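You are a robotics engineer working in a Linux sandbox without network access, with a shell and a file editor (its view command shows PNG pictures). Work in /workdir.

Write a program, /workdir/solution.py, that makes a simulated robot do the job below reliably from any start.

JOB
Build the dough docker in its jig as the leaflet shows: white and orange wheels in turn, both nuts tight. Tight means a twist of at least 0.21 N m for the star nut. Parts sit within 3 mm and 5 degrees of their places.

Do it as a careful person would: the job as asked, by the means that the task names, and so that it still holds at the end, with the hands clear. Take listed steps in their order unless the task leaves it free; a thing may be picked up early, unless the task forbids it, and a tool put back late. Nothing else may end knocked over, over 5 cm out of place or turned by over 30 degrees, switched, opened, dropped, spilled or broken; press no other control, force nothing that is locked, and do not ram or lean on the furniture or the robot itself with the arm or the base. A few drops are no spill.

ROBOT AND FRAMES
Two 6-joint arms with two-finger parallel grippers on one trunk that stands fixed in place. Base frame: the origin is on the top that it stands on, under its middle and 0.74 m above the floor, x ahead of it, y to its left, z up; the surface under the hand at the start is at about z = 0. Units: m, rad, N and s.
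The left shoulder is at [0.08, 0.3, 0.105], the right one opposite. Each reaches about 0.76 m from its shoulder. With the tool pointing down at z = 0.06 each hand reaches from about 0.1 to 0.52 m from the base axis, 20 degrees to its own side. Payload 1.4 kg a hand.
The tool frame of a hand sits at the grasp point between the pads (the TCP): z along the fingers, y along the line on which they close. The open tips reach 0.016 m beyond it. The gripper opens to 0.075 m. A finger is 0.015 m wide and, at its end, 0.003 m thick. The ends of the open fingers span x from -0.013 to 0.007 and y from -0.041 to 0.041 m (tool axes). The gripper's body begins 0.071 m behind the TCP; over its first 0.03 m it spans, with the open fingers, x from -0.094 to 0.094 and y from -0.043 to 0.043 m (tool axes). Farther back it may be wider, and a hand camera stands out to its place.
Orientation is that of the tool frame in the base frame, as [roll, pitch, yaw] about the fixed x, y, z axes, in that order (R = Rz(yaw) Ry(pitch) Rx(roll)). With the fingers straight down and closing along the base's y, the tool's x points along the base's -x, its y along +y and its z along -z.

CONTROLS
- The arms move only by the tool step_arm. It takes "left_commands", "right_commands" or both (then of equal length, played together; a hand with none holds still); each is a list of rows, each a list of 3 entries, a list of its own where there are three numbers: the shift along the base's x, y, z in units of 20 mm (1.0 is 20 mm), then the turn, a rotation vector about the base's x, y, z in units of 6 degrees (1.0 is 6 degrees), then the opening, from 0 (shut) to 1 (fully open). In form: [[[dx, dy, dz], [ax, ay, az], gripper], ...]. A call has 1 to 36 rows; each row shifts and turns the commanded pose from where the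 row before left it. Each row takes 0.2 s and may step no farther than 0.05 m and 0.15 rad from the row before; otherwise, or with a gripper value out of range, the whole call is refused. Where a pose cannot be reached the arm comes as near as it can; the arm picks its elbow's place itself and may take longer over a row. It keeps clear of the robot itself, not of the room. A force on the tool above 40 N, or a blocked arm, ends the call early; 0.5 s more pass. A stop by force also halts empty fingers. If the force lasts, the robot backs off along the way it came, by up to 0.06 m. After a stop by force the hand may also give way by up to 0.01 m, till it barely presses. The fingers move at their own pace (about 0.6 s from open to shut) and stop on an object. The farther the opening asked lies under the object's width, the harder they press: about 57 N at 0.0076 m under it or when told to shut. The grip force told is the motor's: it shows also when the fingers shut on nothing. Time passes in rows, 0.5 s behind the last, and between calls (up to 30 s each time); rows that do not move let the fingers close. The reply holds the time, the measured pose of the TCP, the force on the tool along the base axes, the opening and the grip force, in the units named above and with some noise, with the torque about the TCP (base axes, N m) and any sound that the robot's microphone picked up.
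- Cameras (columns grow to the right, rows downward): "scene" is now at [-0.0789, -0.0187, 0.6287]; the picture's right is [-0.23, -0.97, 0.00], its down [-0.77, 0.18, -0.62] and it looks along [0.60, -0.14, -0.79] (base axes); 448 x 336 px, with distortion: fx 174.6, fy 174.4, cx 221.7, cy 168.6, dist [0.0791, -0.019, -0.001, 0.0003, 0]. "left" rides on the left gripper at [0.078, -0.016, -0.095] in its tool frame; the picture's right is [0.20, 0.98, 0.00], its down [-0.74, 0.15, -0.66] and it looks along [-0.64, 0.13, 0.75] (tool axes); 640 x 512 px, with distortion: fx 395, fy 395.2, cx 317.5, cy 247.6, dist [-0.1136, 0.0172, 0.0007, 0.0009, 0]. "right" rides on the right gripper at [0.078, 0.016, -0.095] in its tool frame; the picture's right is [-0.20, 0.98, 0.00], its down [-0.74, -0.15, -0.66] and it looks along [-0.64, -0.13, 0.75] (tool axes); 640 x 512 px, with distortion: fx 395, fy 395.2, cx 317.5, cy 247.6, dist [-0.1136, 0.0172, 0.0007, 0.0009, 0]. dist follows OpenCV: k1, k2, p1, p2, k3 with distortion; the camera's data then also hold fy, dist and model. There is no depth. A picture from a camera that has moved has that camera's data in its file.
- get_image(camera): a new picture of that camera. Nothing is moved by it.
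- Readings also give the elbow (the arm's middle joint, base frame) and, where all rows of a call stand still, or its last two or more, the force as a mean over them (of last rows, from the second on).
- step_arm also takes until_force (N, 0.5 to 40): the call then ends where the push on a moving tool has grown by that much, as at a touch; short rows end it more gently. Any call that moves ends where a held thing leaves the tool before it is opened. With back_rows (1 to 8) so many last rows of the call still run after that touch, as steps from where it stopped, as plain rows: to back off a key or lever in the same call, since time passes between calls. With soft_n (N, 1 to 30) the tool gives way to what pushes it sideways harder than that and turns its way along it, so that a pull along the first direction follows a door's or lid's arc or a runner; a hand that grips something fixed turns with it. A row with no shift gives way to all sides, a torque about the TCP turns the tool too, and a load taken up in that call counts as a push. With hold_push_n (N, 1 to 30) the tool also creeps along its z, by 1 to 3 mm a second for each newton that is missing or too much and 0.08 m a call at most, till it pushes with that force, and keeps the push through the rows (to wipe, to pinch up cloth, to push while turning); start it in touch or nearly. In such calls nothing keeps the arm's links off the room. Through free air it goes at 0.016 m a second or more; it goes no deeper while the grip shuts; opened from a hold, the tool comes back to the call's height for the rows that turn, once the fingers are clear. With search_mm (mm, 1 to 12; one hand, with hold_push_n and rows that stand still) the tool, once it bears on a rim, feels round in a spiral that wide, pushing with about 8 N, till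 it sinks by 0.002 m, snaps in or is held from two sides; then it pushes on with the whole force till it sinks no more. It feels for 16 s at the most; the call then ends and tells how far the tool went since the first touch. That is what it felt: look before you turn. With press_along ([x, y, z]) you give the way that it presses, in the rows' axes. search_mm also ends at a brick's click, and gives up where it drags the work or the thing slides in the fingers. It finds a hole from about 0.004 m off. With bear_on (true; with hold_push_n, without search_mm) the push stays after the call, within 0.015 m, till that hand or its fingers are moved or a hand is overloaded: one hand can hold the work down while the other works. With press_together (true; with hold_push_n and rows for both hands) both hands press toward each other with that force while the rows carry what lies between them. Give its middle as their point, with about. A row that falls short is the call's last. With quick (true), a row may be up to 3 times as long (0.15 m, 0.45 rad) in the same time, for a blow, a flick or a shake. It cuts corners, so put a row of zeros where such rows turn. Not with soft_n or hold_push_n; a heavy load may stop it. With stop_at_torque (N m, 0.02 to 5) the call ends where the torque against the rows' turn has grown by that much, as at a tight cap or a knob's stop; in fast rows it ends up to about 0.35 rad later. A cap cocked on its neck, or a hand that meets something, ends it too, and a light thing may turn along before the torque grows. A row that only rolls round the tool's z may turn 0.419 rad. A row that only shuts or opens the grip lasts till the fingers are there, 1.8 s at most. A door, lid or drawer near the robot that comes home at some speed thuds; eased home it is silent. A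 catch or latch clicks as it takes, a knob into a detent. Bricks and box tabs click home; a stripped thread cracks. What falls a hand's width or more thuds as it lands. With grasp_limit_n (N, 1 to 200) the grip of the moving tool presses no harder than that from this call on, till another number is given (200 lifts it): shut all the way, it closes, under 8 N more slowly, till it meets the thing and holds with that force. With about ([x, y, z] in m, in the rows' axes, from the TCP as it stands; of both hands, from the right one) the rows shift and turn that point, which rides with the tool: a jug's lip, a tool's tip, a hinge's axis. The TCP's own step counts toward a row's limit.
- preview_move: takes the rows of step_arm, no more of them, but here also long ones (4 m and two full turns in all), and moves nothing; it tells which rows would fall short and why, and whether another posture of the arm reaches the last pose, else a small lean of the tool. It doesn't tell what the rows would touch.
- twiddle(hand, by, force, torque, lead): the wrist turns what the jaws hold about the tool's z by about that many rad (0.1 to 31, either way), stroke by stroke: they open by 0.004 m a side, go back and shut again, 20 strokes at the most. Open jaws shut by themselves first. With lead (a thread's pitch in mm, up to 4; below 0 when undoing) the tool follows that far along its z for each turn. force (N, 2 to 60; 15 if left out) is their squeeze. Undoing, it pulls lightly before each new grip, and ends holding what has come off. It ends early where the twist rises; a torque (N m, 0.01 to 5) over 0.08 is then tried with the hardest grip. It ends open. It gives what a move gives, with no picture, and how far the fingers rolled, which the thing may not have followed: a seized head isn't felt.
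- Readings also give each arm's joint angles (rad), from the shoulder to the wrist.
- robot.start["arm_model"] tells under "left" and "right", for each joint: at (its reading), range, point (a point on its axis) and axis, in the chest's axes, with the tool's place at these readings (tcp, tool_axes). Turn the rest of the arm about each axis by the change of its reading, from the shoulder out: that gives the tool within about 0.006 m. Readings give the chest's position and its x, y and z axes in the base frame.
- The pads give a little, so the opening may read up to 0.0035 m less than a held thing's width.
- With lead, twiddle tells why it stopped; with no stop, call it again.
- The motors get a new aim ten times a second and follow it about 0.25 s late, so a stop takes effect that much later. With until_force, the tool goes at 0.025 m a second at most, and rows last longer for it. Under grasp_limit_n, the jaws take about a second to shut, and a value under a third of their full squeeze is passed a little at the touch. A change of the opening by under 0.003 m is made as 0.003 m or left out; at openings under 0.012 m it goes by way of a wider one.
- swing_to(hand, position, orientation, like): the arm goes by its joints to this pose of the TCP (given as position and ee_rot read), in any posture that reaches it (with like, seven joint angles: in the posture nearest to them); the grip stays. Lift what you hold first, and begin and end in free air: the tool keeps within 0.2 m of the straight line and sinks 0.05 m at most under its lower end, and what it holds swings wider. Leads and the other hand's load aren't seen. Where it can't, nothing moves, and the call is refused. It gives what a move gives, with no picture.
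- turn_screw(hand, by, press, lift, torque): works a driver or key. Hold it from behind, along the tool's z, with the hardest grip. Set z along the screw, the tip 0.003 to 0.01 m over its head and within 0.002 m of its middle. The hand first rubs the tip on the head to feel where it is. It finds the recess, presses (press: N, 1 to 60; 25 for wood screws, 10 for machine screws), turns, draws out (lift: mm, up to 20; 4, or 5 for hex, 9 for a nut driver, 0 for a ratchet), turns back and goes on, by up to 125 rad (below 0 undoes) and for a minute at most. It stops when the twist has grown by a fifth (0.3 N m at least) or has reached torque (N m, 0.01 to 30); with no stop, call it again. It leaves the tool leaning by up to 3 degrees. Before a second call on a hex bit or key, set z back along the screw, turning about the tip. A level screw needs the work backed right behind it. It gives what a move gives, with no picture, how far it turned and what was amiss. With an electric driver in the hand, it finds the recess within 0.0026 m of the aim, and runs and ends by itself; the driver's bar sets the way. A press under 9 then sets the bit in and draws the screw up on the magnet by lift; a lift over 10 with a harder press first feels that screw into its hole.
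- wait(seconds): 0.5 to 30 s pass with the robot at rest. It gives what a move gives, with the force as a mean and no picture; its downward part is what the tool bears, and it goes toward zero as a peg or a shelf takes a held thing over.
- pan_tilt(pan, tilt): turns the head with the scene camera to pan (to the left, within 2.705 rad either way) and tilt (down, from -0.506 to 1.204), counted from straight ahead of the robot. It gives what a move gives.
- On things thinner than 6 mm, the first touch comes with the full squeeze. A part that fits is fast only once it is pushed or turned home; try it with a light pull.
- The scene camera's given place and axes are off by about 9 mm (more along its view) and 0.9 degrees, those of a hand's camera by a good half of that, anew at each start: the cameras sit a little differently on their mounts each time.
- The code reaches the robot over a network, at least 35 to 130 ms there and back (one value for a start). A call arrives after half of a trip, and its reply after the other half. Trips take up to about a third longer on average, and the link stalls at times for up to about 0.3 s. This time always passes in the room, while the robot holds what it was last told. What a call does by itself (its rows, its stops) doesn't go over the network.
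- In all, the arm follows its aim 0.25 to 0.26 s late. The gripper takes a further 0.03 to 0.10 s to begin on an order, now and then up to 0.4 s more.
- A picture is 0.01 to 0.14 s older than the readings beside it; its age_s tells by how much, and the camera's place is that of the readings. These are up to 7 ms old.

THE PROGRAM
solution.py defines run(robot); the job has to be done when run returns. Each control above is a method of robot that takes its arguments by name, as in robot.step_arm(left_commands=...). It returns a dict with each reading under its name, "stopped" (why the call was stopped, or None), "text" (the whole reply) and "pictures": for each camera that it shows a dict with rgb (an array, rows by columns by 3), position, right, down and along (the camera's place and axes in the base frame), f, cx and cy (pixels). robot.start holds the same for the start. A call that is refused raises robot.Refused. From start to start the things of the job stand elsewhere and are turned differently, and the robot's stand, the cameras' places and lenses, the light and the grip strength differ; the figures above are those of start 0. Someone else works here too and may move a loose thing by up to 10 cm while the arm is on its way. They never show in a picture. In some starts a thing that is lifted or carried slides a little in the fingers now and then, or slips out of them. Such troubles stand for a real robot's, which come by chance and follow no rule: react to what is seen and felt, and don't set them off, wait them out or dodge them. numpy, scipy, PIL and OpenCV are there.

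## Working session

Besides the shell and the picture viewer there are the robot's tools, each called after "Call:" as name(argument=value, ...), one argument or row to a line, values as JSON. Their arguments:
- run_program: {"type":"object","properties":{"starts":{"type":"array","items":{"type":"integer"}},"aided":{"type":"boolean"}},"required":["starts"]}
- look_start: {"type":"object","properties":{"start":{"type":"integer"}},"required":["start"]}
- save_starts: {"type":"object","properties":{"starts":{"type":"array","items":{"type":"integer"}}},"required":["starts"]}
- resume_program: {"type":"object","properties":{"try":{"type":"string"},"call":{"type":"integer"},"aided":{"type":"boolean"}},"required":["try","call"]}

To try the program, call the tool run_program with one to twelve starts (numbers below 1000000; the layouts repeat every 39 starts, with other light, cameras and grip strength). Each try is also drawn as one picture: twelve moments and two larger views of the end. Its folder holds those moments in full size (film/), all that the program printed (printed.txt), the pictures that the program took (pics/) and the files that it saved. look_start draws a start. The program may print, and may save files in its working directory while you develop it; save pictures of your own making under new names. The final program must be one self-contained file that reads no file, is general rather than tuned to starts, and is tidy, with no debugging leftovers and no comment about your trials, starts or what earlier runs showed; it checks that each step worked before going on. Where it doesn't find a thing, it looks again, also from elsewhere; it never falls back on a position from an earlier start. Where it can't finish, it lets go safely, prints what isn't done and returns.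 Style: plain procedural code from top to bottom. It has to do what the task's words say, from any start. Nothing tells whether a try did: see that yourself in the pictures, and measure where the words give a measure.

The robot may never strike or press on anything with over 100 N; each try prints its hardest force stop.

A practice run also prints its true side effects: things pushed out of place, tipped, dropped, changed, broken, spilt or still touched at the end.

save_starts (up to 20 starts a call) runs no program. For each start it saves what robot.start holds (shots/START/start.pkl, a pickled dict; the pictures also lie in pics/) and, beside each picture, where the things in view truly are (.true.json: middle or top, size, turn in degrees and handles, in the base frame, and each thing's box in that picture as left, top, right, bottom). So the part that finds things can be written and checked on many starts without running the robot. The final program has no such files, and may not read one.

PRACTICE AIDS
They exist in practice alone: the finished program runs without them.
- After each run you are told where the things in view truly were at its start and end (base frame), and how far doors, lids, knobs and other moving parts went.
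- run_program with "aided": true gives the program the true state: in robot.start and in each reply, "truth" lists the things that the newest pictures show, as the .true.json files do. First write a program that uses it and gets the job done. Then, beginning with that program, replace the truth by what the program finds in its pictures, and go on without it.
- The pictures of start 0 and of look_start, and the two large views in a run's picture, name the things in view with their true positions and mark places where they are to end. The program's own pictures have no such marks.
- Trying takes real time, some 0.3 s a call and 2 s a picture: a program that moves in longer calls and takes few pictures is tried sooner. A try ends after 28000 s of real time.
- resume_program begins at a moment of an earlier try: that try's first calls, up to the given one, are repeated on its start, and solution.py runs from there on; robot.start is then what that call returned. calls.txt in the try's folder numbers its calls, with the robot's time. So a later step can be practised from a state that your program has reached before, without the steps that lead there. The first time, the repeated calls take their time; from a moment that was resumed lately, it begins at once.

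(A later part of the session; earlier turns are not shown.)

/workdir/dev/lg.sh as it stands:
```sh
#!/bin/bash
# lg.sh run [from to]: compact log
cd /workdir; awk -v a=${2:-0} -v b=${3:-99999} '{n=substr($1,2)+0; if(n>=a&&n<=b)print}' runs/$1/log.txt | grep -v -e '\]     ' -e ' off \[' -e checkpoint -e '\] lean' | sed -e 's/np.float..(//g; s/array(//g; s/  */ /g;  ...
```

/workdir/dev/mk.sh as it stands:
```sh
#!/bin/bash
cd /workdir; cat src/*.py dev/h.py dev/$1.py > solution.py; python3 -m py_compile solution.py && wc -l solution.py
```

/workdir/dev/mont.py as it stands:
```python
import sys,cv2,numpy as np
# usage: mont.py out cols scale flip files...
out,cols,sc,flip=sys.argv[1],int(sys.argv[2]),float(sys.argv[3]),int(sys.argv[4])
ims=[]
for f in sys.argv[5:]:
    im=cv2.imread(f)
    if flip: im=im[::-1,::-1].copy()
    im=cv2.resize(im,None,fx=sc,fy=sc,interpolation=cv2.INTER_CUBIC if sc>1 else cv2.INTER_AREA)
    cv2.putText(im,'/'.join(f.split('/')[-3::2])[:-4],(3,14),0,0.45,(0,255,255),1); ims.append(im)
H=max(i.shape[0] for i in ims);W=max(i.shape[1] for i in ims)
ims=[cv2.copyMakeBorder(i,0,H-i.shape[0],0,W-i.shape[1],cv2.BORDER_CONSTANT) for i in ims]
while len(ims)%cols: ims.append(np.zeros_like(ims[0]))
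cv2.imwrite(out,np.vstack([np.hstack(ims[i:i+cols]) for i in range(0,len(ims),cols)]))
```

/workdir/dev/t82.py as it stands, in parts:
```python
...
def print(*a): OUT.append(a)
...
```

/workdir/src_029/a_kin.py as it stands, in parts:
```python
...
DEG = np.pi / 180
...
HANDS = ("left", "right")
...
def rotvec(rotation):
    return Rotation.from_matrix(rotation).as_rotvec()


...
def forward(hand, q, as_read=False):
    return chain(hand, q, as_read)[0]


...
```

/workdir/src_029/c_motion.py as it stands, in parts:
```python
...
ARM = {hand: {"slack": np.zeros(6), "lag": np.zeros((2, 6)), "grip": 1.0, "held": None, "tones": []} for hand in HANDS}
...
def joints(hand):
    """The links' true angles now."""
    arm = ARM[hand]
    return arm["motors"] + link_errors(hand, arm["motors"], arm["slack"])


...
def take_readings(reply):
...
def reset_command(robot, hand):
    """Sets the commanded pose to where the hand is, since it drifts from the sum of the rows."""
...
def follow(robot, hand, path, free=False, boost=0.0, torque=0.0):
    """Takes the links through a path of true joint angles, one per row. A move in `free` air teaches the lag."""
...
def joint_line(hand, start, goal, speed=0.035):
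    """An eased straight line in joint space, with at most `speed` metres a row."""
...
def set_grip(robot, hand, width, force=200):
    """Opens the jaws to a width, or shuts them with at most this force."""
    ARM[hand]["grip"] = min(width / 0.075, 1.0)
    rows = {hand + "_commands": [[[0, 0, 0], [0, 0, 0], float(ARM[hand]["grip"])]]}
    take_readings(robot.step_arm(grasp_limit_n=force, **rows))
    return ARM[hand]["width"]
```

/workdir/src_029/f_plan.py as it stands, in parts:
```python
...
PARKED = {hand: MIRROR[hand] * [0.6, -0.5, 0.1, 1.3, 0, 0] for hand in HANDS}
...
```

```bash
cd /workdir; cat src/b_shapes.py | sed -n 50,121p
```

```text
    return {"planes": np.vstack(planes) * [1, 1, 1, 0.001], "starts": np.cumsum([0] + [len(p) for p in planes[:-1]]),
            "edges": edges, "skin": thinned(np.vstack([corners, np.vstack(skin) / 1000]), 0.003),
            "solids": [solid / 1000 for solid in solids],
            "middle": (corners.min(0) + corners.max(0)) / 2, "half": np.ptp(corners, axis=0) / 2}


def thinned(points, spacing):
    return points[np.sort(np.unique((points / spacing).round(), axis=0, return_index=True)[1])]


def square(x, z, side):
    return np.array([[-1, -1, 0], [1, -1, 0], [1, 1, 0], [-1, 1, 0]]) * side / 2 + [x, 0, z]


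def star(radius, z):
    angle = np.arange(36) * 10 * DEG
    return np.c_[np.cos(angle), np.sin(angle), 0 * angle] * (radius - 0.85 * np.cos(6 * angle))[:, None] + z * Z


def finger_slabs(side, width):
    """One finger in the tool frame, from its tip up."""
    # z, far edge in x, pad and back in y
    levels = [(14.75, -5.2, 0.13, 2.8), (1.1, -17.5, 0.12, 5.3), (-12.4, -29.8, 0.96, 7.6), (-36, -51, 2.36, 17.4),
              (-60, -85, 5, 25)]
    cuts = [(np.array([(5.7, pad, z), (5.7, back, z), (far, pad, z), (far, pad + 2.8, z)]) + width / 2 * Y) * [1, side, 1]
            for z, far, pad, back in levels]
    return [np.vstack(pair) for pair in zip(cuts, cuts[1:])]


POCKETS = (-0.0585, -0.0035)
SHAPES = {
    "jig": shape(box((-98.3, 98.3), (-47.9, 47.9), (0, 17.4)), box((73.2, 88.8), (-19.7, 19.7), (17, 70)),
                 box((73.2, 88.8), (-19.7, -12.5), (69, 89.6)), box((73.2, 88.8), (12.5, 19.7), (69, 89.6)),
                 holes=[square(1000 * x, 17.4, 15.1) for x in POCKETS]
                 + [lathe((3.9, 18.8), sides=10) + [x, y, 0] for x in (-85.5, 85.5) for y in (-36.05, 36.05)], spacing=5),
    "rack": shape(box((-85, 85), (-34, 34), (0, 24)), holes=[square(x, 24, 17.4) for x in (-60, -15)], spacing=5),
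    "bolt": shape(box((-7, 7), (-7, 7), (0, 8)), lathe((4, 8), (4, 135.2), sides=16),
                  lathe((3.9, 135.2), (3.9, 149), (3, 150), sides=16), holes=[square(0, 8, 14)] * 4, spacing=7),
    "thread": shape(lathe((3.9, 135.2), (3.9, 149), (3, 150), sides=16), holes=[lathe((3, 150), sides=16)], spacing=1.5),
    "side arm": shape(box((-40.9, 40.9), (-11.95, 11.95), (0, 8)),
                      holes=[lathe((4.6, 8), sides=12) + [x, 0, 0] for x in (-27.5, 27.5)]),
    "wheel": shape(lathe((14.2, 0), (15, 0.8), (15, 21.2), (14.2, 22)),
                   *[along_x(lathe((2.75, 14), (1.35, 27.7), (0.6, 28.5), sides=8), 11) @ turn(Z, i * 36 * DEG).T
                     for i in range(10)], holes=[lathe((5.7, 22), sides=12)]),
    "handle": shape(lathe((8.8, 0), (8.8, 112)), along_x(lathe((6.4, 8), (6.4, 31), sides=16), 56),
                    along_x(lathe((6.4, 29.5), (10.8, 42), (10.8, 115), (7.3, 120.5), sides=16), 56)),
    "nut": shape(np.vstack([star(15.13, 6.5), star(15.13, 14.8), star(14, 16)]), lathe((8, 0), (8, 7.5), sides=12),
                 holes=[lathe((3.9, 16), sides=10)]),
}
FINGERS = {side: shape(*finger_slabs(side, 0)) for side in (-1, 1)}
PALM = shape(box((-94, 10), (-50, 50), (-100, -59)), spacing=8)


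def gripper(width):
    """The gripper's shapes with their poses in the tool frame."""
    return [(FINGERS[side], pose(side * width / 2 * Y)) for side in (-1, 1)] + [(PALM, np.eye(4))]


def distance_to(model, points):
    """Signed distance (a slight underestimate near corners) of points given in the shape's frame."""
    heights = points @ model["planes"][:, :3].T + model["planes"][:, 3]
    return np.maximum.reduceat(heights, model["starts"], -1).min(-1)


def hidden(model, eye, points, margin):
    """Which points the shape, grown by the margin, hides from the eye."""
    at_eye = model["planes"][:, :3] @ eye + model["planes"][:, 3] - margin
    at_point = points @ model["planes"][:, :3].T + model["planes"][:, 3] - margin
    crossing = at_eye / (at_eye - at_point + 1e-12)
    enter = np.where(at_eye > 0, np.where(at_point > 0, 2, crossing), 0)
    leave = np.where((at_eye <= 0) & (at_point > 0), crossing, 1)
    return (np.maximum.reduceat(enter, model["starts"], 1) < np.minimum.reduceat(leave, model["starts"], 1)).any(1)
```

```bash
cd /workdir && W=170 dev/lg.sh 029_start96 152 260 | grep -v -e pushed -e over | head -40; W=170 dev/lg.sh 029_start96 464 473
```

```text
[152] jig [367.13 30.9] 0.15 [1. 1. 1. 1. 6. 7. 3. 11. 3. 4. 2. 3. 3. 2. 4. 2. 4. 2. 7. 2. 2. 4. 2. 1. 6. 3. 3. 3. 2. 1. 3. 3.]
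[152] STEP bolt None 0 cost 1.1 right (59.0), 20.0))
[156] located bolt (0.79, [0.06, -0.02, 0.18, -0.41, 0.18, -0.]))
[160] at grip [0.12 0.54 0.3 0.15 0.7 -0.14]
[163] wide 0.21 0.81 [-7.69 -9.95 -5.06 -5.75 4.79 2.61]
[163] in hand 0.81 0.81 [-7.69 -9.95 -5.06 -5.75 4.79 2.61]
[165] corner [-0.21 0.98 0.08] [0.64 0.48 0.25 0.47] [-0.05 19.58 33. 33.]
[167] in hand 0.76 0.76 [0.02 -0.22 -0.05 -0.17 0.04 -0.69]
[167] pocket 0.65 [0.06 -0.8 -1.23 0. 0. 0.]
[172] touch [3.45 0.84 21.31] [-0.8 1.1 13. -0.25 0.18 -0.08]
[179] in hand 0.76 0.76 [-0.75 -1.33 -0.1 -0.75 0.43 0.26]
[179] pocket 0.63 [-0.03 -1.41 -1.8 0. 0. 0.]
[184] touch [6.31 1.77 21.73] [-1.6 1.4 12.7 -0.21 0.24 -0.05]
[191] in hand 0.77 0.77 [-2.14 -3.49 -0.07 -1.69 1.02 0.94]
[191] pocket 0.65 [0.51 -1.61 -1.34 0. 0. 0.]
[196] touch [3.34 2.08 20.85] [-2.8 -0.7 8.6 -0.22 0.13 -0.04]
[203] in hand 0.75 0.75 [-2.23 -3.63 -0.3 -1.75 1.04 0.58]
[203] pocket 0.63 [-0.16 -0.98 -1.95 0. 0. 0.]
[208] touch [3.36 0.1 21.52] [-2.9 -0.1 9.8 -0.21 0.27 0.]
[213] in hand 0.73 0.73 [-2.49 -3.73 -1.44 -1.65 1.01 0.3]
[213] pocket 0.65 [0.38 -1.98 -1.76 0. 0. 0.]
[218] touch [7.02 3.76 20.32] [-2.9 1.1 12.3 -0.2 0.37 -0.01]
[225] corner [-0.2 0.98 0.08] [0.66 0.5 0.28 0.49] [-1.41 17.63 33. 33.]
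[227] in hand 0.72 0.72 [-3.42 -6.53 -1.25 -3.07 1.53 0.93]
[227] pocket 0.67 [-0.06 -0.63 -1.51 0. 0. 0.]
[232] touch [4.81 0.32 19.97] [-2.9 0.3 11.7 -0.33 0.26 -0.05]
[239] wide 0.19 0.71 [-1.22 -6.94 -14.52 -3.12 0.39 1.83]
[239] in hand 0.71 0.71 [-1.22 -6.94 -14.52 -3.12 0.39 1.83]
[239] pocket 0.62 [0.38 -1.15 -0.96 0. 0. 0.]
[244] touch [3.27 -4.12 8.34] [1.3 2.4 2.7 -0.08 0.09 -0.02]
[247] bolt in [-0.33 0.38 0.08 0.12 0.15 -0.04] [1.2 1.9 4.6 -0.09 0.11 -0.03]
[256] tip 2 0.00 2 [0.68 -0.7 0.6]
[256] STEP bolt None 0 cost 0.8 right (59.0), 16.0))
[464] tip 2 0.00 2 [0.04 -0.11 0.44]
[464] tip 2 0.00 2 [-0.09 0.17 0.3]
[464] STEP wheel orange 0 cost 4.5 right (71.0), 34.0))
[468] detour 1 5
[472] cut short: time_s: 1115.1
[473] NO ROUTE right [1.37 1.09 -1.04 0.97 0.09 -0.06] [1.38 1.1 -1.06 0.94 0.07 -0.06] take
[473] look around
[473] detour 3 2
```

```bash
cd /workdir && for r in runs/028_* runs/029_*; do awk -v r=$(basename $r) '/STEP|move aside/{s=$3" "$4" "$5} /wide/{ if ($5+0>$4+0.15) print r,s,$0} /slipped|left the tool/{if(!f[$1]++)print r,s,substr($0,1,90)}' $r/log.txt; done | sed 's/  */ /g' | cut -c1-150; sed -n 159,164p runs/029_start73/calls.txt | cut -c1-400; grep -n "cut short" -A22 runs/029_start96/log.txt | sed -n 1,24p | cut -c1-250 | tail -8
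```

```text
028_start54 STEP wheel white [280 605s] wide 0.22 0.74 [-0.46 0.48 0.45 0.14 -1.07 -9.69]
028_start57 STEP bolt None [159 393s] wide 0.37 0.65 [ -5.02 -7.01 -11.56 -2.72 1.95 -0.86]
028_start57 STEP bolt None [168 408s] !! stopped in row 1 (right hand): the held thing left the tool; the commanded p
028_start57 STEP bolt None [169 409s] The bolt has slipped out of the fingers.
028_start57 STEP bolt None [335 727s] wide 0.36 0.65 [-13.53 -13.94 4.4 -8.32 7.9 0.37]
028_start63 move aside side [163 409s] wide 0.49 0.77 [-3.86 0.09 1.59 0.02 -2. -1.27]
028_start65 STEP side arm [532 1170s] wide 0.53 0.80 [ 4.27 0.25 0.94 -0.15 -0.76 -0.1 ]
028_start67 move aside side [98 290s] wide 0.36 0.87 [-5.39 -0.67 0.87 0.28 -0.09 1.31]
028_start69 STEP bolt None [185 468s] wide 0.50 0.73 [-12.05 -7.53 -8.59 -4.08 5.91 -1.24]
029_start57 STEP bolt None [222 538s] !! stopped in row 5 (right hand): the held thing left the tool; the commanded p
029_start57 STEP bolt None stopped in row 5 (right hand): the held thing left the tool; the commanded pose is now the
029_start57 STEP bolt None [224 540s] The bolt has slipped out of the fingers.
029_start60 STEP bolt None [239 572s] wide 0.33 0.80 [ 4.71 5.61 2.57 4.19 -4.41 0.26]
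029_start63 STEP side arm [247 581s] !! stopped in row 7 (right hand): the held thing left the tool; the commanded p
029_start63 STEP side arm stopped in row 7 (right hand): the held thing left the tool; the commanded pose is now the
029_start63 STEP side arm [248 581s] The side arm has slipped out of the fingers.
029_start71 STEP side arm [173 394s] wide 0.65 0.83 [-1.71 -0.04 -8.76 0.01 14.04 -0.09]
029_start72 STEP side arm [163 398s] wide 0.58 0.76 [ 2.39 0.27 -1.54 -0.1 -1.19 0.4 ]
029_start73 STEP bolt None [161 392s] wide 0.33 0.94 [ -7.41 -0.21 -23.25 -1.94 9.57 2.58]
029_start88 STEP wheel orange [398 919s] wide 0.19 0.77 [-3.61 0.65 -0.67 0.05 0.11 0.12]
029_start96 STEP bolt None [163 450s] wide 0.21 0.81 [-7.69 -9.95 -5.06 -5.75 4.79 2.61]
029_start96 STEP bolt None [239 569s] wide 0.19 0.71 [ -1.22 -6.94 -14.52 -3.12 0.39 1.83]
029_start96 STEP bolt None [286 670s] wide 0.63 0.82 [ 1.63 3.73 4.41 4.01 -2.76 0.97]
159 390.6 s step_arm
160 392.4 s step_arm
161 392.4 s get_image
162 396.5 s step_arm
163 396.6 s get_image
164 397.6 s swing_to
177-[546 1257s]   found 13
178-[555 1301s] tip 2 0.008 2 [-0.07 -0.4   0.18]
179-[555 1301s] tip 2 0.008 2 [ 0.03  0.01 -0.07]
180-[555 1301s] checkpoint
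181-[555 1301s] STEP wheel orange 1 cost 5.4 right (np.float64(71.0), np.float64(34.0))
182-[559 1313s] detour 1 5
183:[563 1354s] cut short: time_s: 1353.8
184-left_position: [0.2395, 0.4164, 0.2771]
```

```bash
cd /workdir && python3 dev/mont.py /tmp/m.png 2 0.75 0 runs/029_start73/v_0161.jpg runs/029_start73/v_0179.jpg runs/029_start96/v_0163.jpg runs/029_start57/v_0163.jpg; cat src/d_vision.py
```

```text
# ---------------------------------------------------------------- seeing

MOUNT = {"left": pose([0.0778, -0.0161, -0.0946], turn(Z, 78.3 * DEG) @ turn(X, -41.03 * DEG)),
         "right": pose([0.0779, 0.0161, -0.0952], turn(Z, 101.7 * DEG) @ turn(X, -41.03 * DEG))}
# Colours relative to the table's, as logarithms of red / green, green / blue and green.
COLOURS = {"table": [(0, 0, 0.2), (0, 0, -0.1), (0, 0.05, -0.45)], "white": [(-0.14, -0.26, 0.2), (-0.14, -0.26, -0.15)],
           "orange": [(0.44, 0.43, -0.5)], "blue": [(-0.58, -0.8, -0.55)],
           "black": [(-0.15, -0.3, -0.8), (-0.15, -0.3, -1.3)], "brown": [(0.1, -0.17, -0.9)], "wood": [(0.14, 0.1, -0.3)]}
PREPARED = {}


def mount(hand):
    return nudged(MOUNT[hand], ERRORS[hand][3])


def place_view(view):
    hand = view["hand"]
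    view["tool"] = forward(hand, view["motors"] + link_errors(hand, view["motors"], view["slack"]))
    view["camera"] = view["tool"] @ mount(hand)


def to_pixels(view, points):
    """Pixels of points given in the base frame; far outside the picture if they are out of sight."""
    local = apply(inverse(view["camera"]), points)
    depth = np.maximum(local[:, 2], 1e-4)
    x, y = local[:, 0] / depth, local[:, 1] / depth
    r = np.minimum(x * x + y * y, 3)
    k1, k2, p1, p2 = view["dist"][:4]
    scale = 1 + k1 * r + k2 * r * r
    return np.c_[x * scale + 2 * p1 * x * y + p2 * (r + 2 * x * x),
                 y * scale + p1 * (r + 2 * y * y) + 2 * p2 * x * y] * view["lens"][[0, 1], [0, 1]] + view["lens"][:2, 2]


def on_level(view, pixels, height):
    """Where the rays through pixels meet a level plane; NaN above the horizon."""
    flat = cv2.undistortPoints(np.array(pixels, float).reshape(-1, 1, 2), view["lens"], view["dist"])[:, 0]
    rays = np.c_[flat, np.ones(len(flat))] @ view["camera"][:3, :3].T
    reach = (height - view["camera"][2, 3]) / rays[:, 2]
    return view["camera"][:3, 3] + rays * np.where(reach > 0, reach, np.nan)[:, None]


def in_picture(pixels, border=4):
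    return ((pixels > border) & (pixels < np.array([639, 511]) - border)).all(1)


def tones_of(view):
    smooth = np.log(cv2.GaussianBlur(np.asarray(view["rgb"], np.float32), (0, 0), 1.14) + 3)
    return np.dstack([smooth[..., 0] - smooth[..., 1], smooth[..., 1] - smooth[..., 2], smooth[..., 1]])


def table_tone(view):
    """The colour that the table has in most pictures of this view's camera."""
    return np.median(ARM[view["hand"]]["tones"], axis=0).astype(np.float32)


def make_view(hand, picture):
    arm = ARM[hand]
    camera = pose(picture["position"], Rotation.from_matrix(
        np.array([picture["right"], picture["down"], picture["along"]]).T).as_matrix())
    view = {"hand": hand, "motors": backward(hand, camera @ inverse(MOUNT[hand]), as_read=True), "rgb": picture["rgb"],
            "slack": arm["slack"].copy(), "width": arm["width"], "dist": np.array(picture["dist"], float), "sightings": [],
            "lens": np.array([[picture["f"], 0, picture["cx"]], [0, picture["fy"], picture["cy"]], [0, 0, 1]])}
    place_view(view)
    sample = tones_of(view)[::4, ::4].reshape(-1, 3)
    woody = sample[(sample[:, 0] + sample[:, 1] > 0.3) & (sample[:, 1] > 0.18) & (sample[:, 1] < 0.75)]
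    woody = woody[woody[:, 2] >= np.median(woody[:, 2]) - 0.15] if len(woody) else sample
    if len(woody) > 2500 or not arm["tones"]:
        arm["tones"].append(np.median(woody, axis=0))
    return view


def prepared(view):
    """A view's picture evened out for brightness, and how clear its edges are for eight directions of their normal."""
    if PREPARED.get("view") is not view:
        image = np.sqrt((cv2.GaussianBlur(np.asarray(view["rgb"], np.float32), (0, 0), 0.7) + 3) / np.exp(table_tone(view)[2]))
        dx, dy = (cv2.Sobel(cv2.GaussianBlur(image, (0, 0), 1.0), -1, *order) / 8 for order in ((1, 0), (0, 1)))
        xx, xy, yy = (dx * dx).sum(2), (dx * dy).sum(2), (dy * dy).sum(2)
        maps = []
        for angle in np.arange(8) * np.pi / 8:
            c, s = np.cos(angle, dtype=np.float32), np.sin(angle, dtype=np.float32)
            across = c * c * xx + 2 * c * s * xy + s * s * yy
            maps.append(np.maximum(3 * across - 2 * (xx + yy), 0) / (xx + yy + np.float32(0.02 ** 2)))
        PREPARED.update(view=view, image=image, edges=np.array(maps))
    return PREPARED


def unhidden(view, model, where, points, blockers):
    """Which points of a shape at a pose are in sight of the camera."""
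    eye = view["camera"][:3, 3]
    world = apply(where, points)
    keep = in_picture(to_pixels(view, world))
    for other, place, margin in [(model, where, -0.0003)] + [(*blocker, 0.0012) for blocker in blockers]:
        back = inverse(place)
        keep[keep] = ~hidden(other, apply(back, eye), apply(back, world[keep]), margin)
    return keep


def visible_edges(view, model, where, blockers):
    """The edge points that show in a view. Their last column tells which of them lie on the outline."""
    edges = model["edges"]
    rays = apply(inverse(where), view["camera"][:3, 3]) - edges[:, :3]
    rays /= np.linalg.norm(rays, axis=1)[:, None]
    one, other = (rays * edges[:, 6:9]).sum(1), (rays * edges[:, 9:12]).sum(1)
    drawn = (one * other < 0) | (edges[:, 12] > 0) & (np.minimum(one, other) > 0.2)
    edges = np.c_[edges, one * other < 0][drawn & (np.abs((rays * edges[:, 3:6]).sum(1)) < 0.95)]
    return edges[unhidden(view, model, where, edges[:, :3], blockers)]


def edge_pixels(view, where, edges):
    """Pixels and outward normals of edge points. Blur draws an outline in by a fifth of a pixel."""
    pixels, along, outward = (to_pixels(view, apply(where, edges[:, :3] + 1e-4 * step))
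                              for step in (0, edges[:, 3:6], edges[:, 6:9] + edges[:, 9:12]))
    normals = (along - pixels)[:, ::-1] * [-1, 1] / np.linalg.norm(along - pixels, axis=1)[:, None]
    normals[((outward - pixels) * normals).sum(1) < 0] *= -1
    return pixels - 0.2 * normals * edges[:, -1:], normals


def nearest_edges(view, pixels, normals, reach):
    """Offset along each normal to the likeliest edge in the picture, and that edge's clearness (0 to 1)."""
    offsets = np.arange(-np.ceil(2 * reach) - 1, np.ceil(2 * reach) + 1.1, 0.5)
    line = pixels[:, None] + offsets[:, None] * normals[:, None]
    image = prepared(view)["image"]
    profile = sum(cv2.remap(image, (line + side * normals[:, None, ::-1] * [-1, 1]).astype(np.float32), None,
                            cv2.INTER_LINEAR, borderMode=cv2.BORDER_REPLICATE) for side in (-1, 0, 1)) / 3
    slope = np.linalg.norm(profile[:, 2:] - profile[:, :-2], axis=2)
    left, middle, right = slope[:, :-2], slope[:, 1:-1], slope[:, 2:]
    peak = offsets[2:-2] + 0.25 * (left - right) / np.minimum(left - 2 * middle + right, -1e-9)
    clear = np.where((middle >= left) & (middle >= right), middle ** 2 / (middle ** 2 + 0.035 ** 2), 0)
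    pick = np.arange(len(pixels)), (clear * np.sqrt(middle) * np.exp(-0.5 * (peak / reach) ** 2)).argmax(1)
    return np.where(clear[pick] > 0, peak[pick], 0), clear[pick]


def refine(view, model, where, expected, spread, blockers=(), reach=3.0, swell=0.0):
    """Fits a shape's edges to the picture. The columns of `spread` are ways in which it may be off the expected pose.

    The whole outline may seem swollen or shrunk by about `swell` pixels.
    """
    prior = np.linalg.inv(spread @ spread.T)
    for reach in np.geomspace(reach, 0.9, 7):
        edges = visible_edges(view, model, where, blockers)
        if len(edges) < 12:
            return None
        pixels, normals = edge_pixels(view, where, edges)
        offsets, clear = nearest_edges(view, pixels, normals, reach)
        moves = [np.tile(axis, (len(edges), 1)) for axis in np.eye(3)] + [np.cross(a, edges[:, :3]) for a in np.eye(3)]
        moved = np.array([to_pixels(view, apply(where, edges[:, :3] + 1e-5 * move)) for move in [0] + moves])
        slopes = ((moved[1:] - moved[0]) * normals).sum(2).T / 1e-5
        trust = clear * np.where(edges[:, 2] < 0.0005, 0.15, 1) / 0.7 ** 2
        misses, swelling = offsets, swell * edges[:, -1]
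        for _ in range(3):
            weights = trust / (1 + (misses / (0.7 * reach)) ** 2) ** 2
            shared = weights * swelling / (1 + weights @ swelling ** 2)
            weighted = weights[:, None] * (slopes - np.outer(swelling, shared @ slopes))
            information, pull = weighted.T @ slopes, weighted.T @ offsets
            step = np.linalg.solve(information + prior, pull + prior @ difference(where, expected))
            misses = offsets - slopes @ step
            misses -= swelling * (shared @ misses)
        where = nudged(where, step)
    return {"pose": where, "information": information, "pull": pull - information @ step, "count": len(edges),
            "debug": (pixels, normals, misses, clear, edges), "slopes": slopes,  # DEV
            "score": np.mean(clear * (np.abs(misses) < 1.0))}


def colour_map(view, colour):
    if "colours" not in view:
        tones = tones_of(view) - table_tone(view)
        gaps = [np.min([((tones - np.float32(c)) ** 2) @ np.float32([1, 1, 0.12]) for c in shades], axis=0)
                for shades in COLOURS.values()]
        view["colours"] = np.argmin(gaps, axis=0).astype(np.uint8)
    return (view["colours"] == list(COLOURS).index(colour)).astype(np.float32)


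def inner_pixels(view, model, where, blockers=()):
    """Rows and columns of pixels that surely show the shape at this pose."""
    mask = np.zeros((512, 640), np.uint8)
    for corners in model["solids"]:
        outline = cv2.convexHull(np.clip(to_pixels(view, apply(where, corners)), -5000, 5000).round().astype(np.int32))
        cv2.fillConvexPoly(mask, outline, 1)
    points = model["skin"][unhidden(view, model, where, model["skin"], blockers)]
    u, v = to_pixels(view, apply(where, points)).round().astype(int).T
    inside = cv2.erode(mask, np.ones((7, 7)))[v, u] > 0
    return v[inside], u[inside]


def colour_share(view, model, where, colour, blockers=()):
    shown = colour_map(view, colour)[inner_pixels(view, model, where, blockers)]
    return shown.sum() / (len(shown) + 2)


def search(view, model, guess, radius, yaws=(0,), colour=None, blockers=()):
    """The pose near a guess, shifted level and turned about the vertical, that matches the picture best."""
    centre = apply(guess, model["skin"].mean(0))
    spot = to_pixels(view, centre[None])
    reach = int(min(radius * view["lens"][0, 0] / np.linalg.norm(centre - view["camera"][:3, 3]), 70)) + 1
    maps = prepared(view)["edges"]
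    if colour:
        maps = maps * (0.3 + 0.7 * cv2.dilate(colour_map(view, colour), np.ones((5, 5))))
    maps = np.pad(maps, ((0, 0), (reach, reach), (reach, reach)))
    best = (0, None)
    for yaw in yaws:
        where = pose(centre) @ pose(rotation=turn(Z, yaw)) @ pose(-centre) @ guess
        edges = visible_edges(view, model, where, blockers)
        if len(edges) < 12:
            continue
        pixels, normals = edge_pixels(view, where, edges[::1 + len(edges) // 150])
        bins = np.round(np.arctan2(normals[:, 1], normals[:, 0]) * 8 / np.pi).astype(int) % 8
        votes = sum(maps[b, v:v + 2 * reach + 1, u:u + 2 * reach + 1] for b, (u, v) in zip(bins, pixels.round().astype(int)))
        votes = cv2.GaussianBlur(votes, (0, 0), 0.8) / (len(pixels) + 10)
        _, score, _, shift = cv2.minMaxLoc(votes)
        if score > best[0]:
            rays = on_level(view, np.vstack([spot, spot + shift - reach]), centre[2])
            best = (score, pose(rays[1] - rays[0]) @ where)
    return best[1] if best[1] is not None and np.isfinite(best[1]).all() else None


def blobs(view, colour, height, least, most):
    """Middles (at a height) of the patches of a colour that are between `least` and `most` square millimetres big."""
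    mask = cv2.morphologyEx(colour_map(view, colour).astype(np.uint8), cv2.MORPH_OPEN, np.ones((5, 5)))
    _, _, stats, middles = cv2.connectedComponentsWithStats(mask)
    found = []
    for area, spot in zip(stats[1:, 4], on_level(view, middles, height)[1:]):
        size = area * (1000 * np.linalg.norm(spot - view["camera"][:3, 3]) / view["lens"][0, 0]) ** 2
        if least < size < most and 0 < spot[0] < 0.68 and abs(spot[1]) < 0.9:
            found.append(spot)
    return found


# For each kind: middle height, apparent size (mm2), yaws to try (degrees), search radius.
LOOKS = {"jig": (0.02, 17000, range(-45, 46, 3), 0.06), "rack": (0.02, 11000, range(-45, 46, 3), 0.06),
         "handle": (0.08, 3500, range(-45, 46, 5), 0.06), "side arm": (0.006, 1900, range(-90, 90, 6), 0.015),
         "wheel": (0.014, 1100, range(0, 36, 6), 0.008), "nut": (0.012, 750, range(0, 60, 15), 0.006)}
KINDS = (("wheel", "white"), ("wheel", "orange"), ("side arm", "blue"), ("nut", "black"))


def standing(sink, lean):
    """How far a thing on the table may lie from a first guess."""
    return np.diag([0.02, 0.02, sink, lean, lean, 0.3])


def fit_near(view, kind, colour, guess, radius, yaws, spread, blockers=()):
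    """The fitted thing near a guess, or None if the picture does not bear it out."""
    model = SHAPES[kind]
    where = search(view, model, guess, radius, yaws, colour, blockers)
    fit = None if where is None else refine(view, model, where, where, spread, blockers, 3 + 250 * min(spread[2, 2], 0.02))
    if fit and fit["score"] > 0.5 and colour_share(view, model, fit["pose"], colour, blockers) > 0.5:
        return dict(fit, kind=kind, colour=colour)
    return None


def detect(view, kind, colour, spread, blockers=()):
    """All things of a kind that stand on the table in this view."""
    height, size, yaws, radius = LOOKS[kind]
    middle = SHAPES[kind]["skin"].mean(0) * [1, 1, 0] - 0.021 * (kind == "handle") * Z
    fits = [fit_near(view, kind, colour, pose(spot * [1, 1, 0] - middle), radius, np.array(yaws) * DEG, spread, blockers)
            for spot in blobs(view, colour, height, 0.4 * size, 2.2 * size)]
    return [fit for fit in fits if fit]
```

View /tmp/m.png

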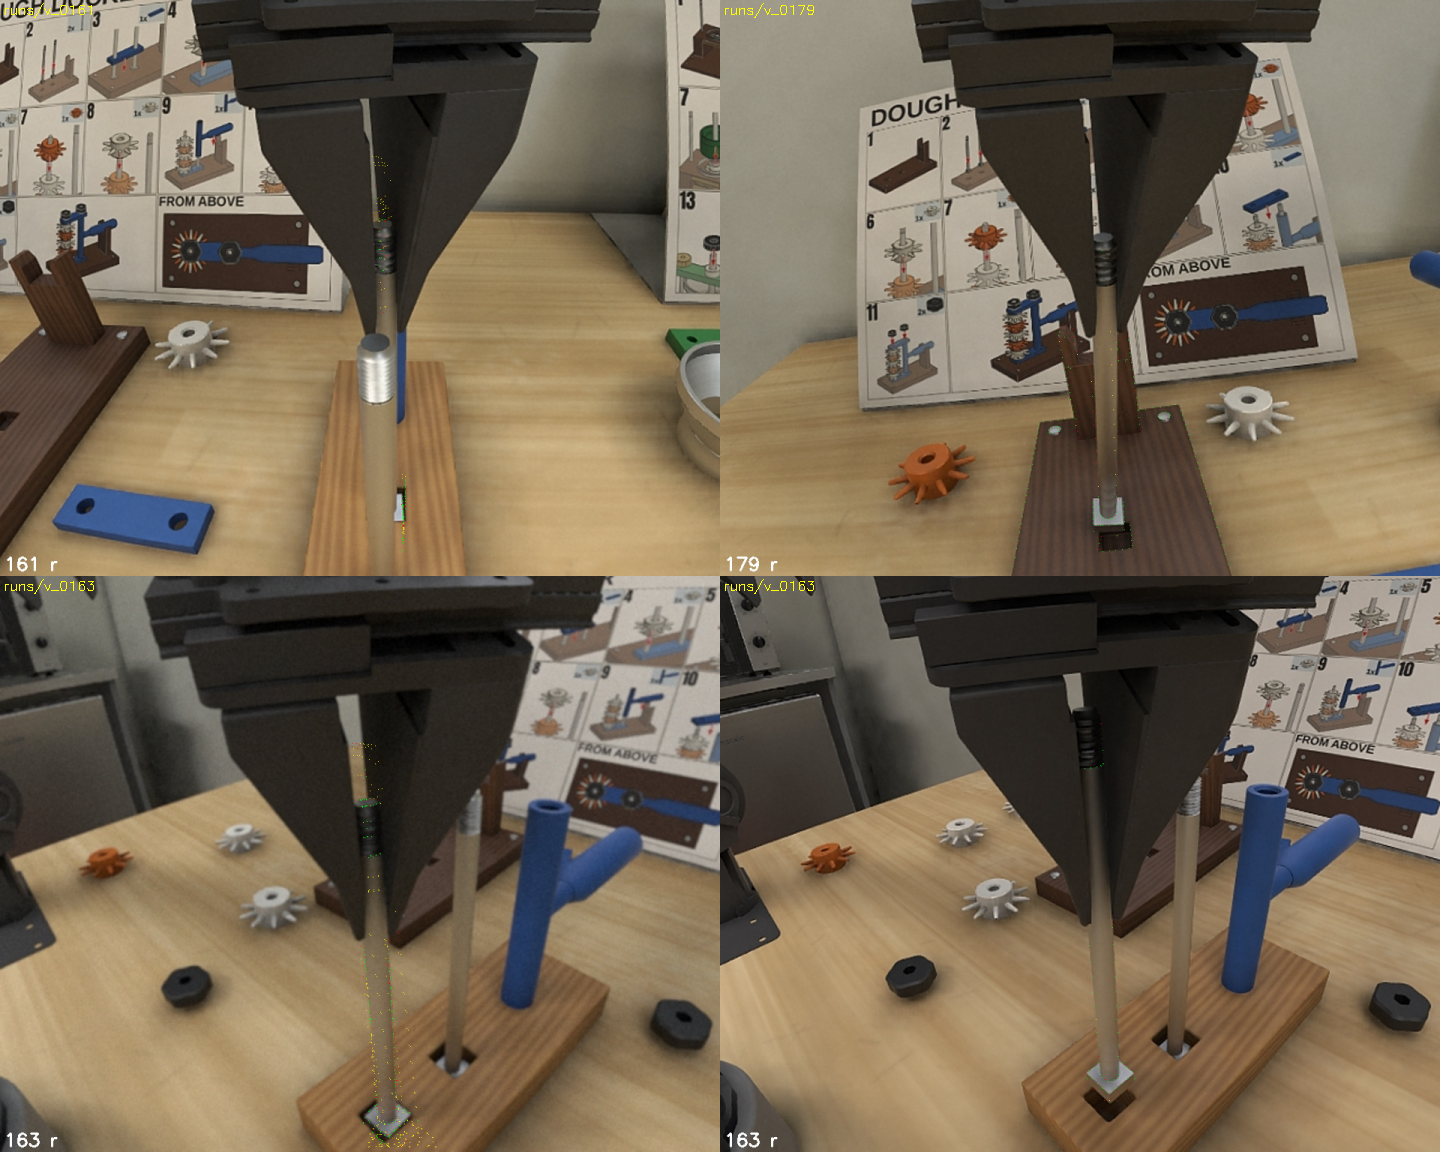

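```bash
cd /workdir && W=150 dev/lg.sh 029_start71 160 200 | head -24; echo; W=150 dev/lg.sh 029_start63 232 335 | head -24;  grep -n "cut short" -A18 runs/029_start96/log.txt | sed -n 12,20p | cut -c1-330
```

```text
[160] tip 3 0.00 2 [0.84 -0.22 0.08]
[160] STEP side arm blue 0 cost 6.3 left (-0.0), 36.0))
[164] located side arm (0.86, [0.37, 0.9 , -0.56, 0.08, 0.1 , -0.03]))
[170] at grip [0.1 -0.18 -0.81 0.22 0.05 -0.04]
[173] wide 0.65 0.83 [-1.71 -0.04 -8.76 0.01 14.04 -0.09]
[173] in hand 0.83 0.83 [-1.71 -0.04 -8.76 0.01 14.04 -0.09]
[175] in hand 0.85 0.85 [0.02 -0.01 0.1 0.02 -0.08 0.01]
[180] in hand 0.73 0.73 [-0.04 -0.01 0.11 0.05 -0.05 0.09]
[180] tips (0, 0) [1, 1] [-0.28 0.49 -0.9 -0.26 -0.23 -1.53]
[184] over [-0.43 -0.38 2.8] [0. 0. 0.] true -1.5 -1.1 z 9.7 lean 0
[186] pecked [-2.74 -0.42 -6.36] [0.6 0.3 2.1 -0.02 -0.04 -0.06]
[189] over [-0.15 -0.36 2.41] [0. 0. 0.] true -1.2 0.1 z 10.5 lean 0
[191] pecked [-0.64 -0.04 -6.38] [-1. 0.2 4.5 -0.02 0.11 -0.02]
[192] stuck [7.26 0.95 130.87 0.61 -3.02 -0.04] [-4.4 1.4 7.6 -0.08 0.39 -0.01]
[194] stuck [4.15 0.38 130.45 2.34 -2.57 -0.04] [-2.6 0.6 7.5 -0.03 0.42 0.03]
[200] down [-1.05 -0.25 43.02 -2.1 0.31 0.1] 0.04 [-0.1 0.8 1.9 -0.04 0.1 0.04]

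[235] located side arm (0.91, [1.45, -1.53, -1.21, -0.04, 0.17, -0.2]))
[242] at grip [-0.11 0.73 -0.47 -0.16 0.37 0.29]
[245] in hand 0.77 0.77 [-0.23 0.69 -0.19 0.13 -0.34 -0.97]
[247] !! stopped in row 7 (right hand): the held thing left the tool; the commanded pose is now the measured one
[247] !! stopped stopped in row 7 (right hand): the held thing left the tool; the commanded pose is now the measured one
[247] cut short: time_s: 580.7
[248] NO ROUTE right [-0.03 -0.24 0.71 0.53 0.21 -0.38] [0.9 0.56 -0.71 1.39 -0.39 0.82] mount_part
[248] The side arm has slipped out of the fingers.
[248] look around
[320] found 13
[329] tip 2 0.00 2 [0.23 0.2 0.08]
[329] tip 2 0.00 2 [0.27 0.18 0.08]
[329] STEP side arm blue 1 cost 19.3 right (-0.0), 24.0))
172-chest axes: [[1.0, 0.0, 0.0], [0.0, 1.0, 0.0], [0.0, 0.0, 1.0]]
173-[473 1116s] NO ROUTE right [ 1.37  1.09 -1.04  0.97  0.09 -0.06] [ 1.38  1.1  -1.06  0.94  0.07 -0.06] take
174-[473 1116s] look around
175-[473 1116s] checkpoint
176-[473 1116s] detour 3 2
177-[546 1257s]   found 13
178-[555 1301s] tip 2 0.008 2 [-0.07 -0.4   0.18]
179-[555 1301s] tip 2 0.008 2 [ 0.03  0.01 -0.07]
--
```

```bash
cd /workdir && sed -n 1,134p src/a_kin.py | grep -v '^$' | sed -n 1,200p | cut -c1-140 | sed -n 1,130p; cat > dev/x_prev.py <<'EOF'
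def main(robot):
    take_readings(robot.start)
    for hand in HANDS:
        reset_command(robot, hand)
        follow(robot, hand, joint_line(hand, joints(hand), joints(hand) - [0, 0.5, 0, 0, 0, 0]))
        set_grip(robot, hand, 0.042)
        follow(robot, hand, joint_line(hand, joints(hand), PARKED[hand]))
    h='right'; reset_command(robot,h)
    for goal in ([1.38,1.1,-1.06,0.94,0.07,-0.06],[1.3,1.1,-1.06,0.94,0.07,-0.06],[1.2,1.1,-1.06,0.94,0.07,-0.06],[1.0,1.1,-1.06,0.94,0.07,-0.06],[1.38,.9,-.7,0.8,0.07,-0.06],[.6,1.2,-1.25,1.0,0.07,-0.06]):
        rows=[]; cur=ARM[h]['command']
        for g in forward(h,np.linspace(joints(h),goal,12)[1:],as_read=True):
            rows.append([((g[:3,3]-cur[:3,3])/.02).tolist(),(rotvec(g[:3,:3]@cur[:3,:3].T)/(6*DEG)).tolist(),.56]); cur=g
        r=robot.preview_move(right_commands=rows); print(goal,cur[:3,3],r['text'][:700])
EOF
dev/mk.sh x_prev
```

```text
from itertools import combinations
import numpy as np
import cv2
from scipy.spatial import ConvexHull
from scipy.spatial.transform import Rotation
DEG = np.pi / 180
X, Y, Z = np.eye(3)
HANDS = ("left", "right")
# ---------------------------------------------------------------- kinematics
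# Joint angles are counted about +z, +y, +y, +y, +z, +x from the pose in which the upper arm
# stands upright and the tool points ahead. A pose is a 4 x 4 matrix, lengths are in metres.
BASE = {"left": np.array([0.06, 0.3, 0.0]), "right": np.array([0.06, -0.3, 0.0])}
SIGNS = {"left": np.array([-1, 1, 1, 1, 1, -1]), "right": np.array([1, 1, 1, 1, -1, 1])}
AXES = np.array([Z, Y, Y, Y, Z, X])
LINKS = np.array([[0, 0, 0], [0.02, 0, 0.105], [0, 0, 0.264], [0.245, 0, 0.06], [0.074, 0, 0], [0, 0, 0]])
WRIST = np.array([-0.044, 0, -0.1663])
TOOL_AT_ZERO = np.array([-Z, Y, X]).T
LOW = np.array([-2.58, -1.536, -1.535, -1.536, -1.535, -2.059])
HIGH = np.array([2.58, 2.059, 1.483, 1.536, 1.535, 2.059])
# How an arm differs from its readings. Rows: joint offsets, flex per N m, play toward the side of the load,
# shift and turn of the camera, the same of the foot. Calibration starts from what is usual for this type of arm.
ERROR_UNITS = np.array([[DEG] * 6] * 3 + [[0.001] * 3 + [DEG] * 3] * 2)
USUAL_ERRORS = ERROR_UNITS * [[0, 0.33, 0, 0, 0, 0], [0, -0.04, -0.06, -0.3, -0.22, -0.2], [0, -0.07, 0, -0.1, -0.21, -0.05],
                              [0, 0, 0, 0, 0, 0], [0, 0, -1.4, 0, -1.14, 0]]
ERROR_SPREAD = ERROR_UNITS * [[0.6, 0.5, 0.5, 2, 2, 2], [0.01, 0.015, 0.03, 0.08, 0.1, 0.1], [0.03] * 6,
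                              [4, 4, 4, 0.4, 0.4, 0.4], [9, 3, 1.2, 0.2, 0.45, 0.01]]
ERRORS = {hand: USUAL_ERRORS.copy() for hand in HANDS}
def turn(axis, angle):
    """Rotation matrices about a unit axis, for one angle or an array of them."""
    k = np.cross(np.eye(3), axis)
    angle = np.asarray(angle, float)[..., None, None]
    return np.eye(3) + np.sin(angle) * k + (1 - np.cos(angle)) * (k @ k)
def pose(position=(0, 0, 0), rotation=np.eye(3)):
    position, rotation = np.asarray(position, float), np.asarray(rotation, float)
    out = np.zeros(np.broadcast_shapes(position.shape[:-1], rotation.shape[:-2]) + (4, 4))
    out[..., :3, :3], out[..., :3, 3], out[..., 3, 3] = rotation, position, 1
    return out
def inverse(t):
    back = np.swapaxes(t[..., :3, :3], -1, -2)
    return pose(-(back @ t[..., :3, 3:])[..., 0], back)
def apply(t, points):
    return np.asarray(points, float) @ np.swapaxes(t[..., :3, :3], -1, -2) + t[..., None, :3, 3].reshape(
        t.shape[:-2] + (1,) * (np.ndim(points) > 1) + (3,))
def rotvec(rotation):
    return Rotation.from_matrix(rotation).as_rotvec()
def rotmat(vector):
    return Rotation.from_rotvec(vector).as_matrix()
def nudged(t, step):
    """A pose shifted and turned in its own axes by the six numbers of `step`."""
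    return t @ pose(step[:3], rotmat(step[3:]))
def difference(t, other):
    between = inverse(t) @ other
    return np.concatenate([between[..., :3, 3], rotvec(between[..., :3, :3])], -1)
def gap(t, other):
    """The level distance between two poses."""
    return np.linalg.norm(t[..., :2, 3] - other[..., :2, 3], axis=-1)
def foot(hand, as_read):
    """Where an arm stands: truly, or as the robot's readings take it."""
    return pose(BASE[hand]) if as_read else nudged(pose(BASE[hand]), ERRORS[hand][4])
def chain(hand, q, as_read=False):
    """Tool pose, joint places and joint axes for joint angles of shape (..., 6)."""
    q, base = np.asarray(q, float), foot(hand, as_read)
    rotation, place, places, axes = base[:3, :3], base[:3, 3] + np.zeros(q.shape[:-1] + (3,)), [], []
    for i in range(6):
        place = place + rotation @ LINKS[i]
        rotation = rotation @ turn(AXES[i], q[..., i])
        places.append(place)
        axes.append(rotation @ AXES[i])
    rotation = rotation @ TOOL_AT_ZERO
    return pose(place - rotation @ WRIST, rotation), np.stack(places, -2), np.stack(axes, -2)
def forward(hand, q, as_read=False):
    return chain(hand, q, as_read)[0]
def backward(hand, tool, as_read=False):
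    """Joint angles (elbow up) for tool poses; NaN where the arm is too short."""
    tool = inverse(foot(hand, as_read)) @ tool
    wrist = tool[..., :3, 3] + tool[..., :3, :3] @ WRIST
    q1 = np.arctan2(wrist[..., 1], wrist[..., 0])
    m = turn(Z, -q1) @ tool[..., :3, :3] @ TOOL_AT_ZERO.T
    pitch = np.arctan2(-m[..., 2, 0], m[..., 0, 0])
    q5 = np.arcsin(np.clip(m[..., 1, 0], -1, 1))
    q6 = np.arctan2(-m[..., 1, 2], m[..., 1, 1])
    ahead = np.hypot(wrist[..., 0], wrist[..., 1]) - LINKS[1, 0] - LINKS[4, 0] * np.cos(pitch)
    up = wrist[..., 2] - LINKS[1, 2] + LINKS[4, 0] * np.sin(pitch)
    upper, fore = LINKS[2, 2], np.linalg.norm(LINKS[3])
    cosine = (ahead ** 2 + up ** 2 - upper ** 2 - fore ** 2) / (2 * upper * fore)
    bend = np.arccos(np.where(np.abs(cosine) < 1, cosine, np.nan))
    q2 = np.arctan2(ahead, up) - np.arctan2(fore * np.sin(bend), upper + fore * np.cos(bend))
    q3 = bend - np.arctan2(LINKS[3, 0], LINKS[3, 2])
    return np.stack([q1, q2, q3, pitch - q2 - q3, q5, q6], -1)
def joint_margin(hand, q):
    """How far the joints are from their stops, from a straight elbow and from a wrist with two axes in line."""
    motors = q - ERRORS[hand][0]
    margins = [(motors - LOW).min(-1), (HIGH - motors).min(-1), (q[..., 2] + 1.2) / 2, 1.35 - np.abs(motors[..., 4])]
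    return np.nan_to_num(np.min(margins, axis=0), nan=-9)
def read_pose(reply, hand):
    return pose(reply[hand + "_position"], Rotation.from_euler("xyz", reply[hand + "_ee_rot"]).as_matrix())
def read_joints(reply, hand):
    return SIGNS[hand] * (np.delete(reply[hand + "_joint angles"], 2) - [0, 0, np.pi / 2, 0, np.pi / 2, 0])
2131 solution.py
```

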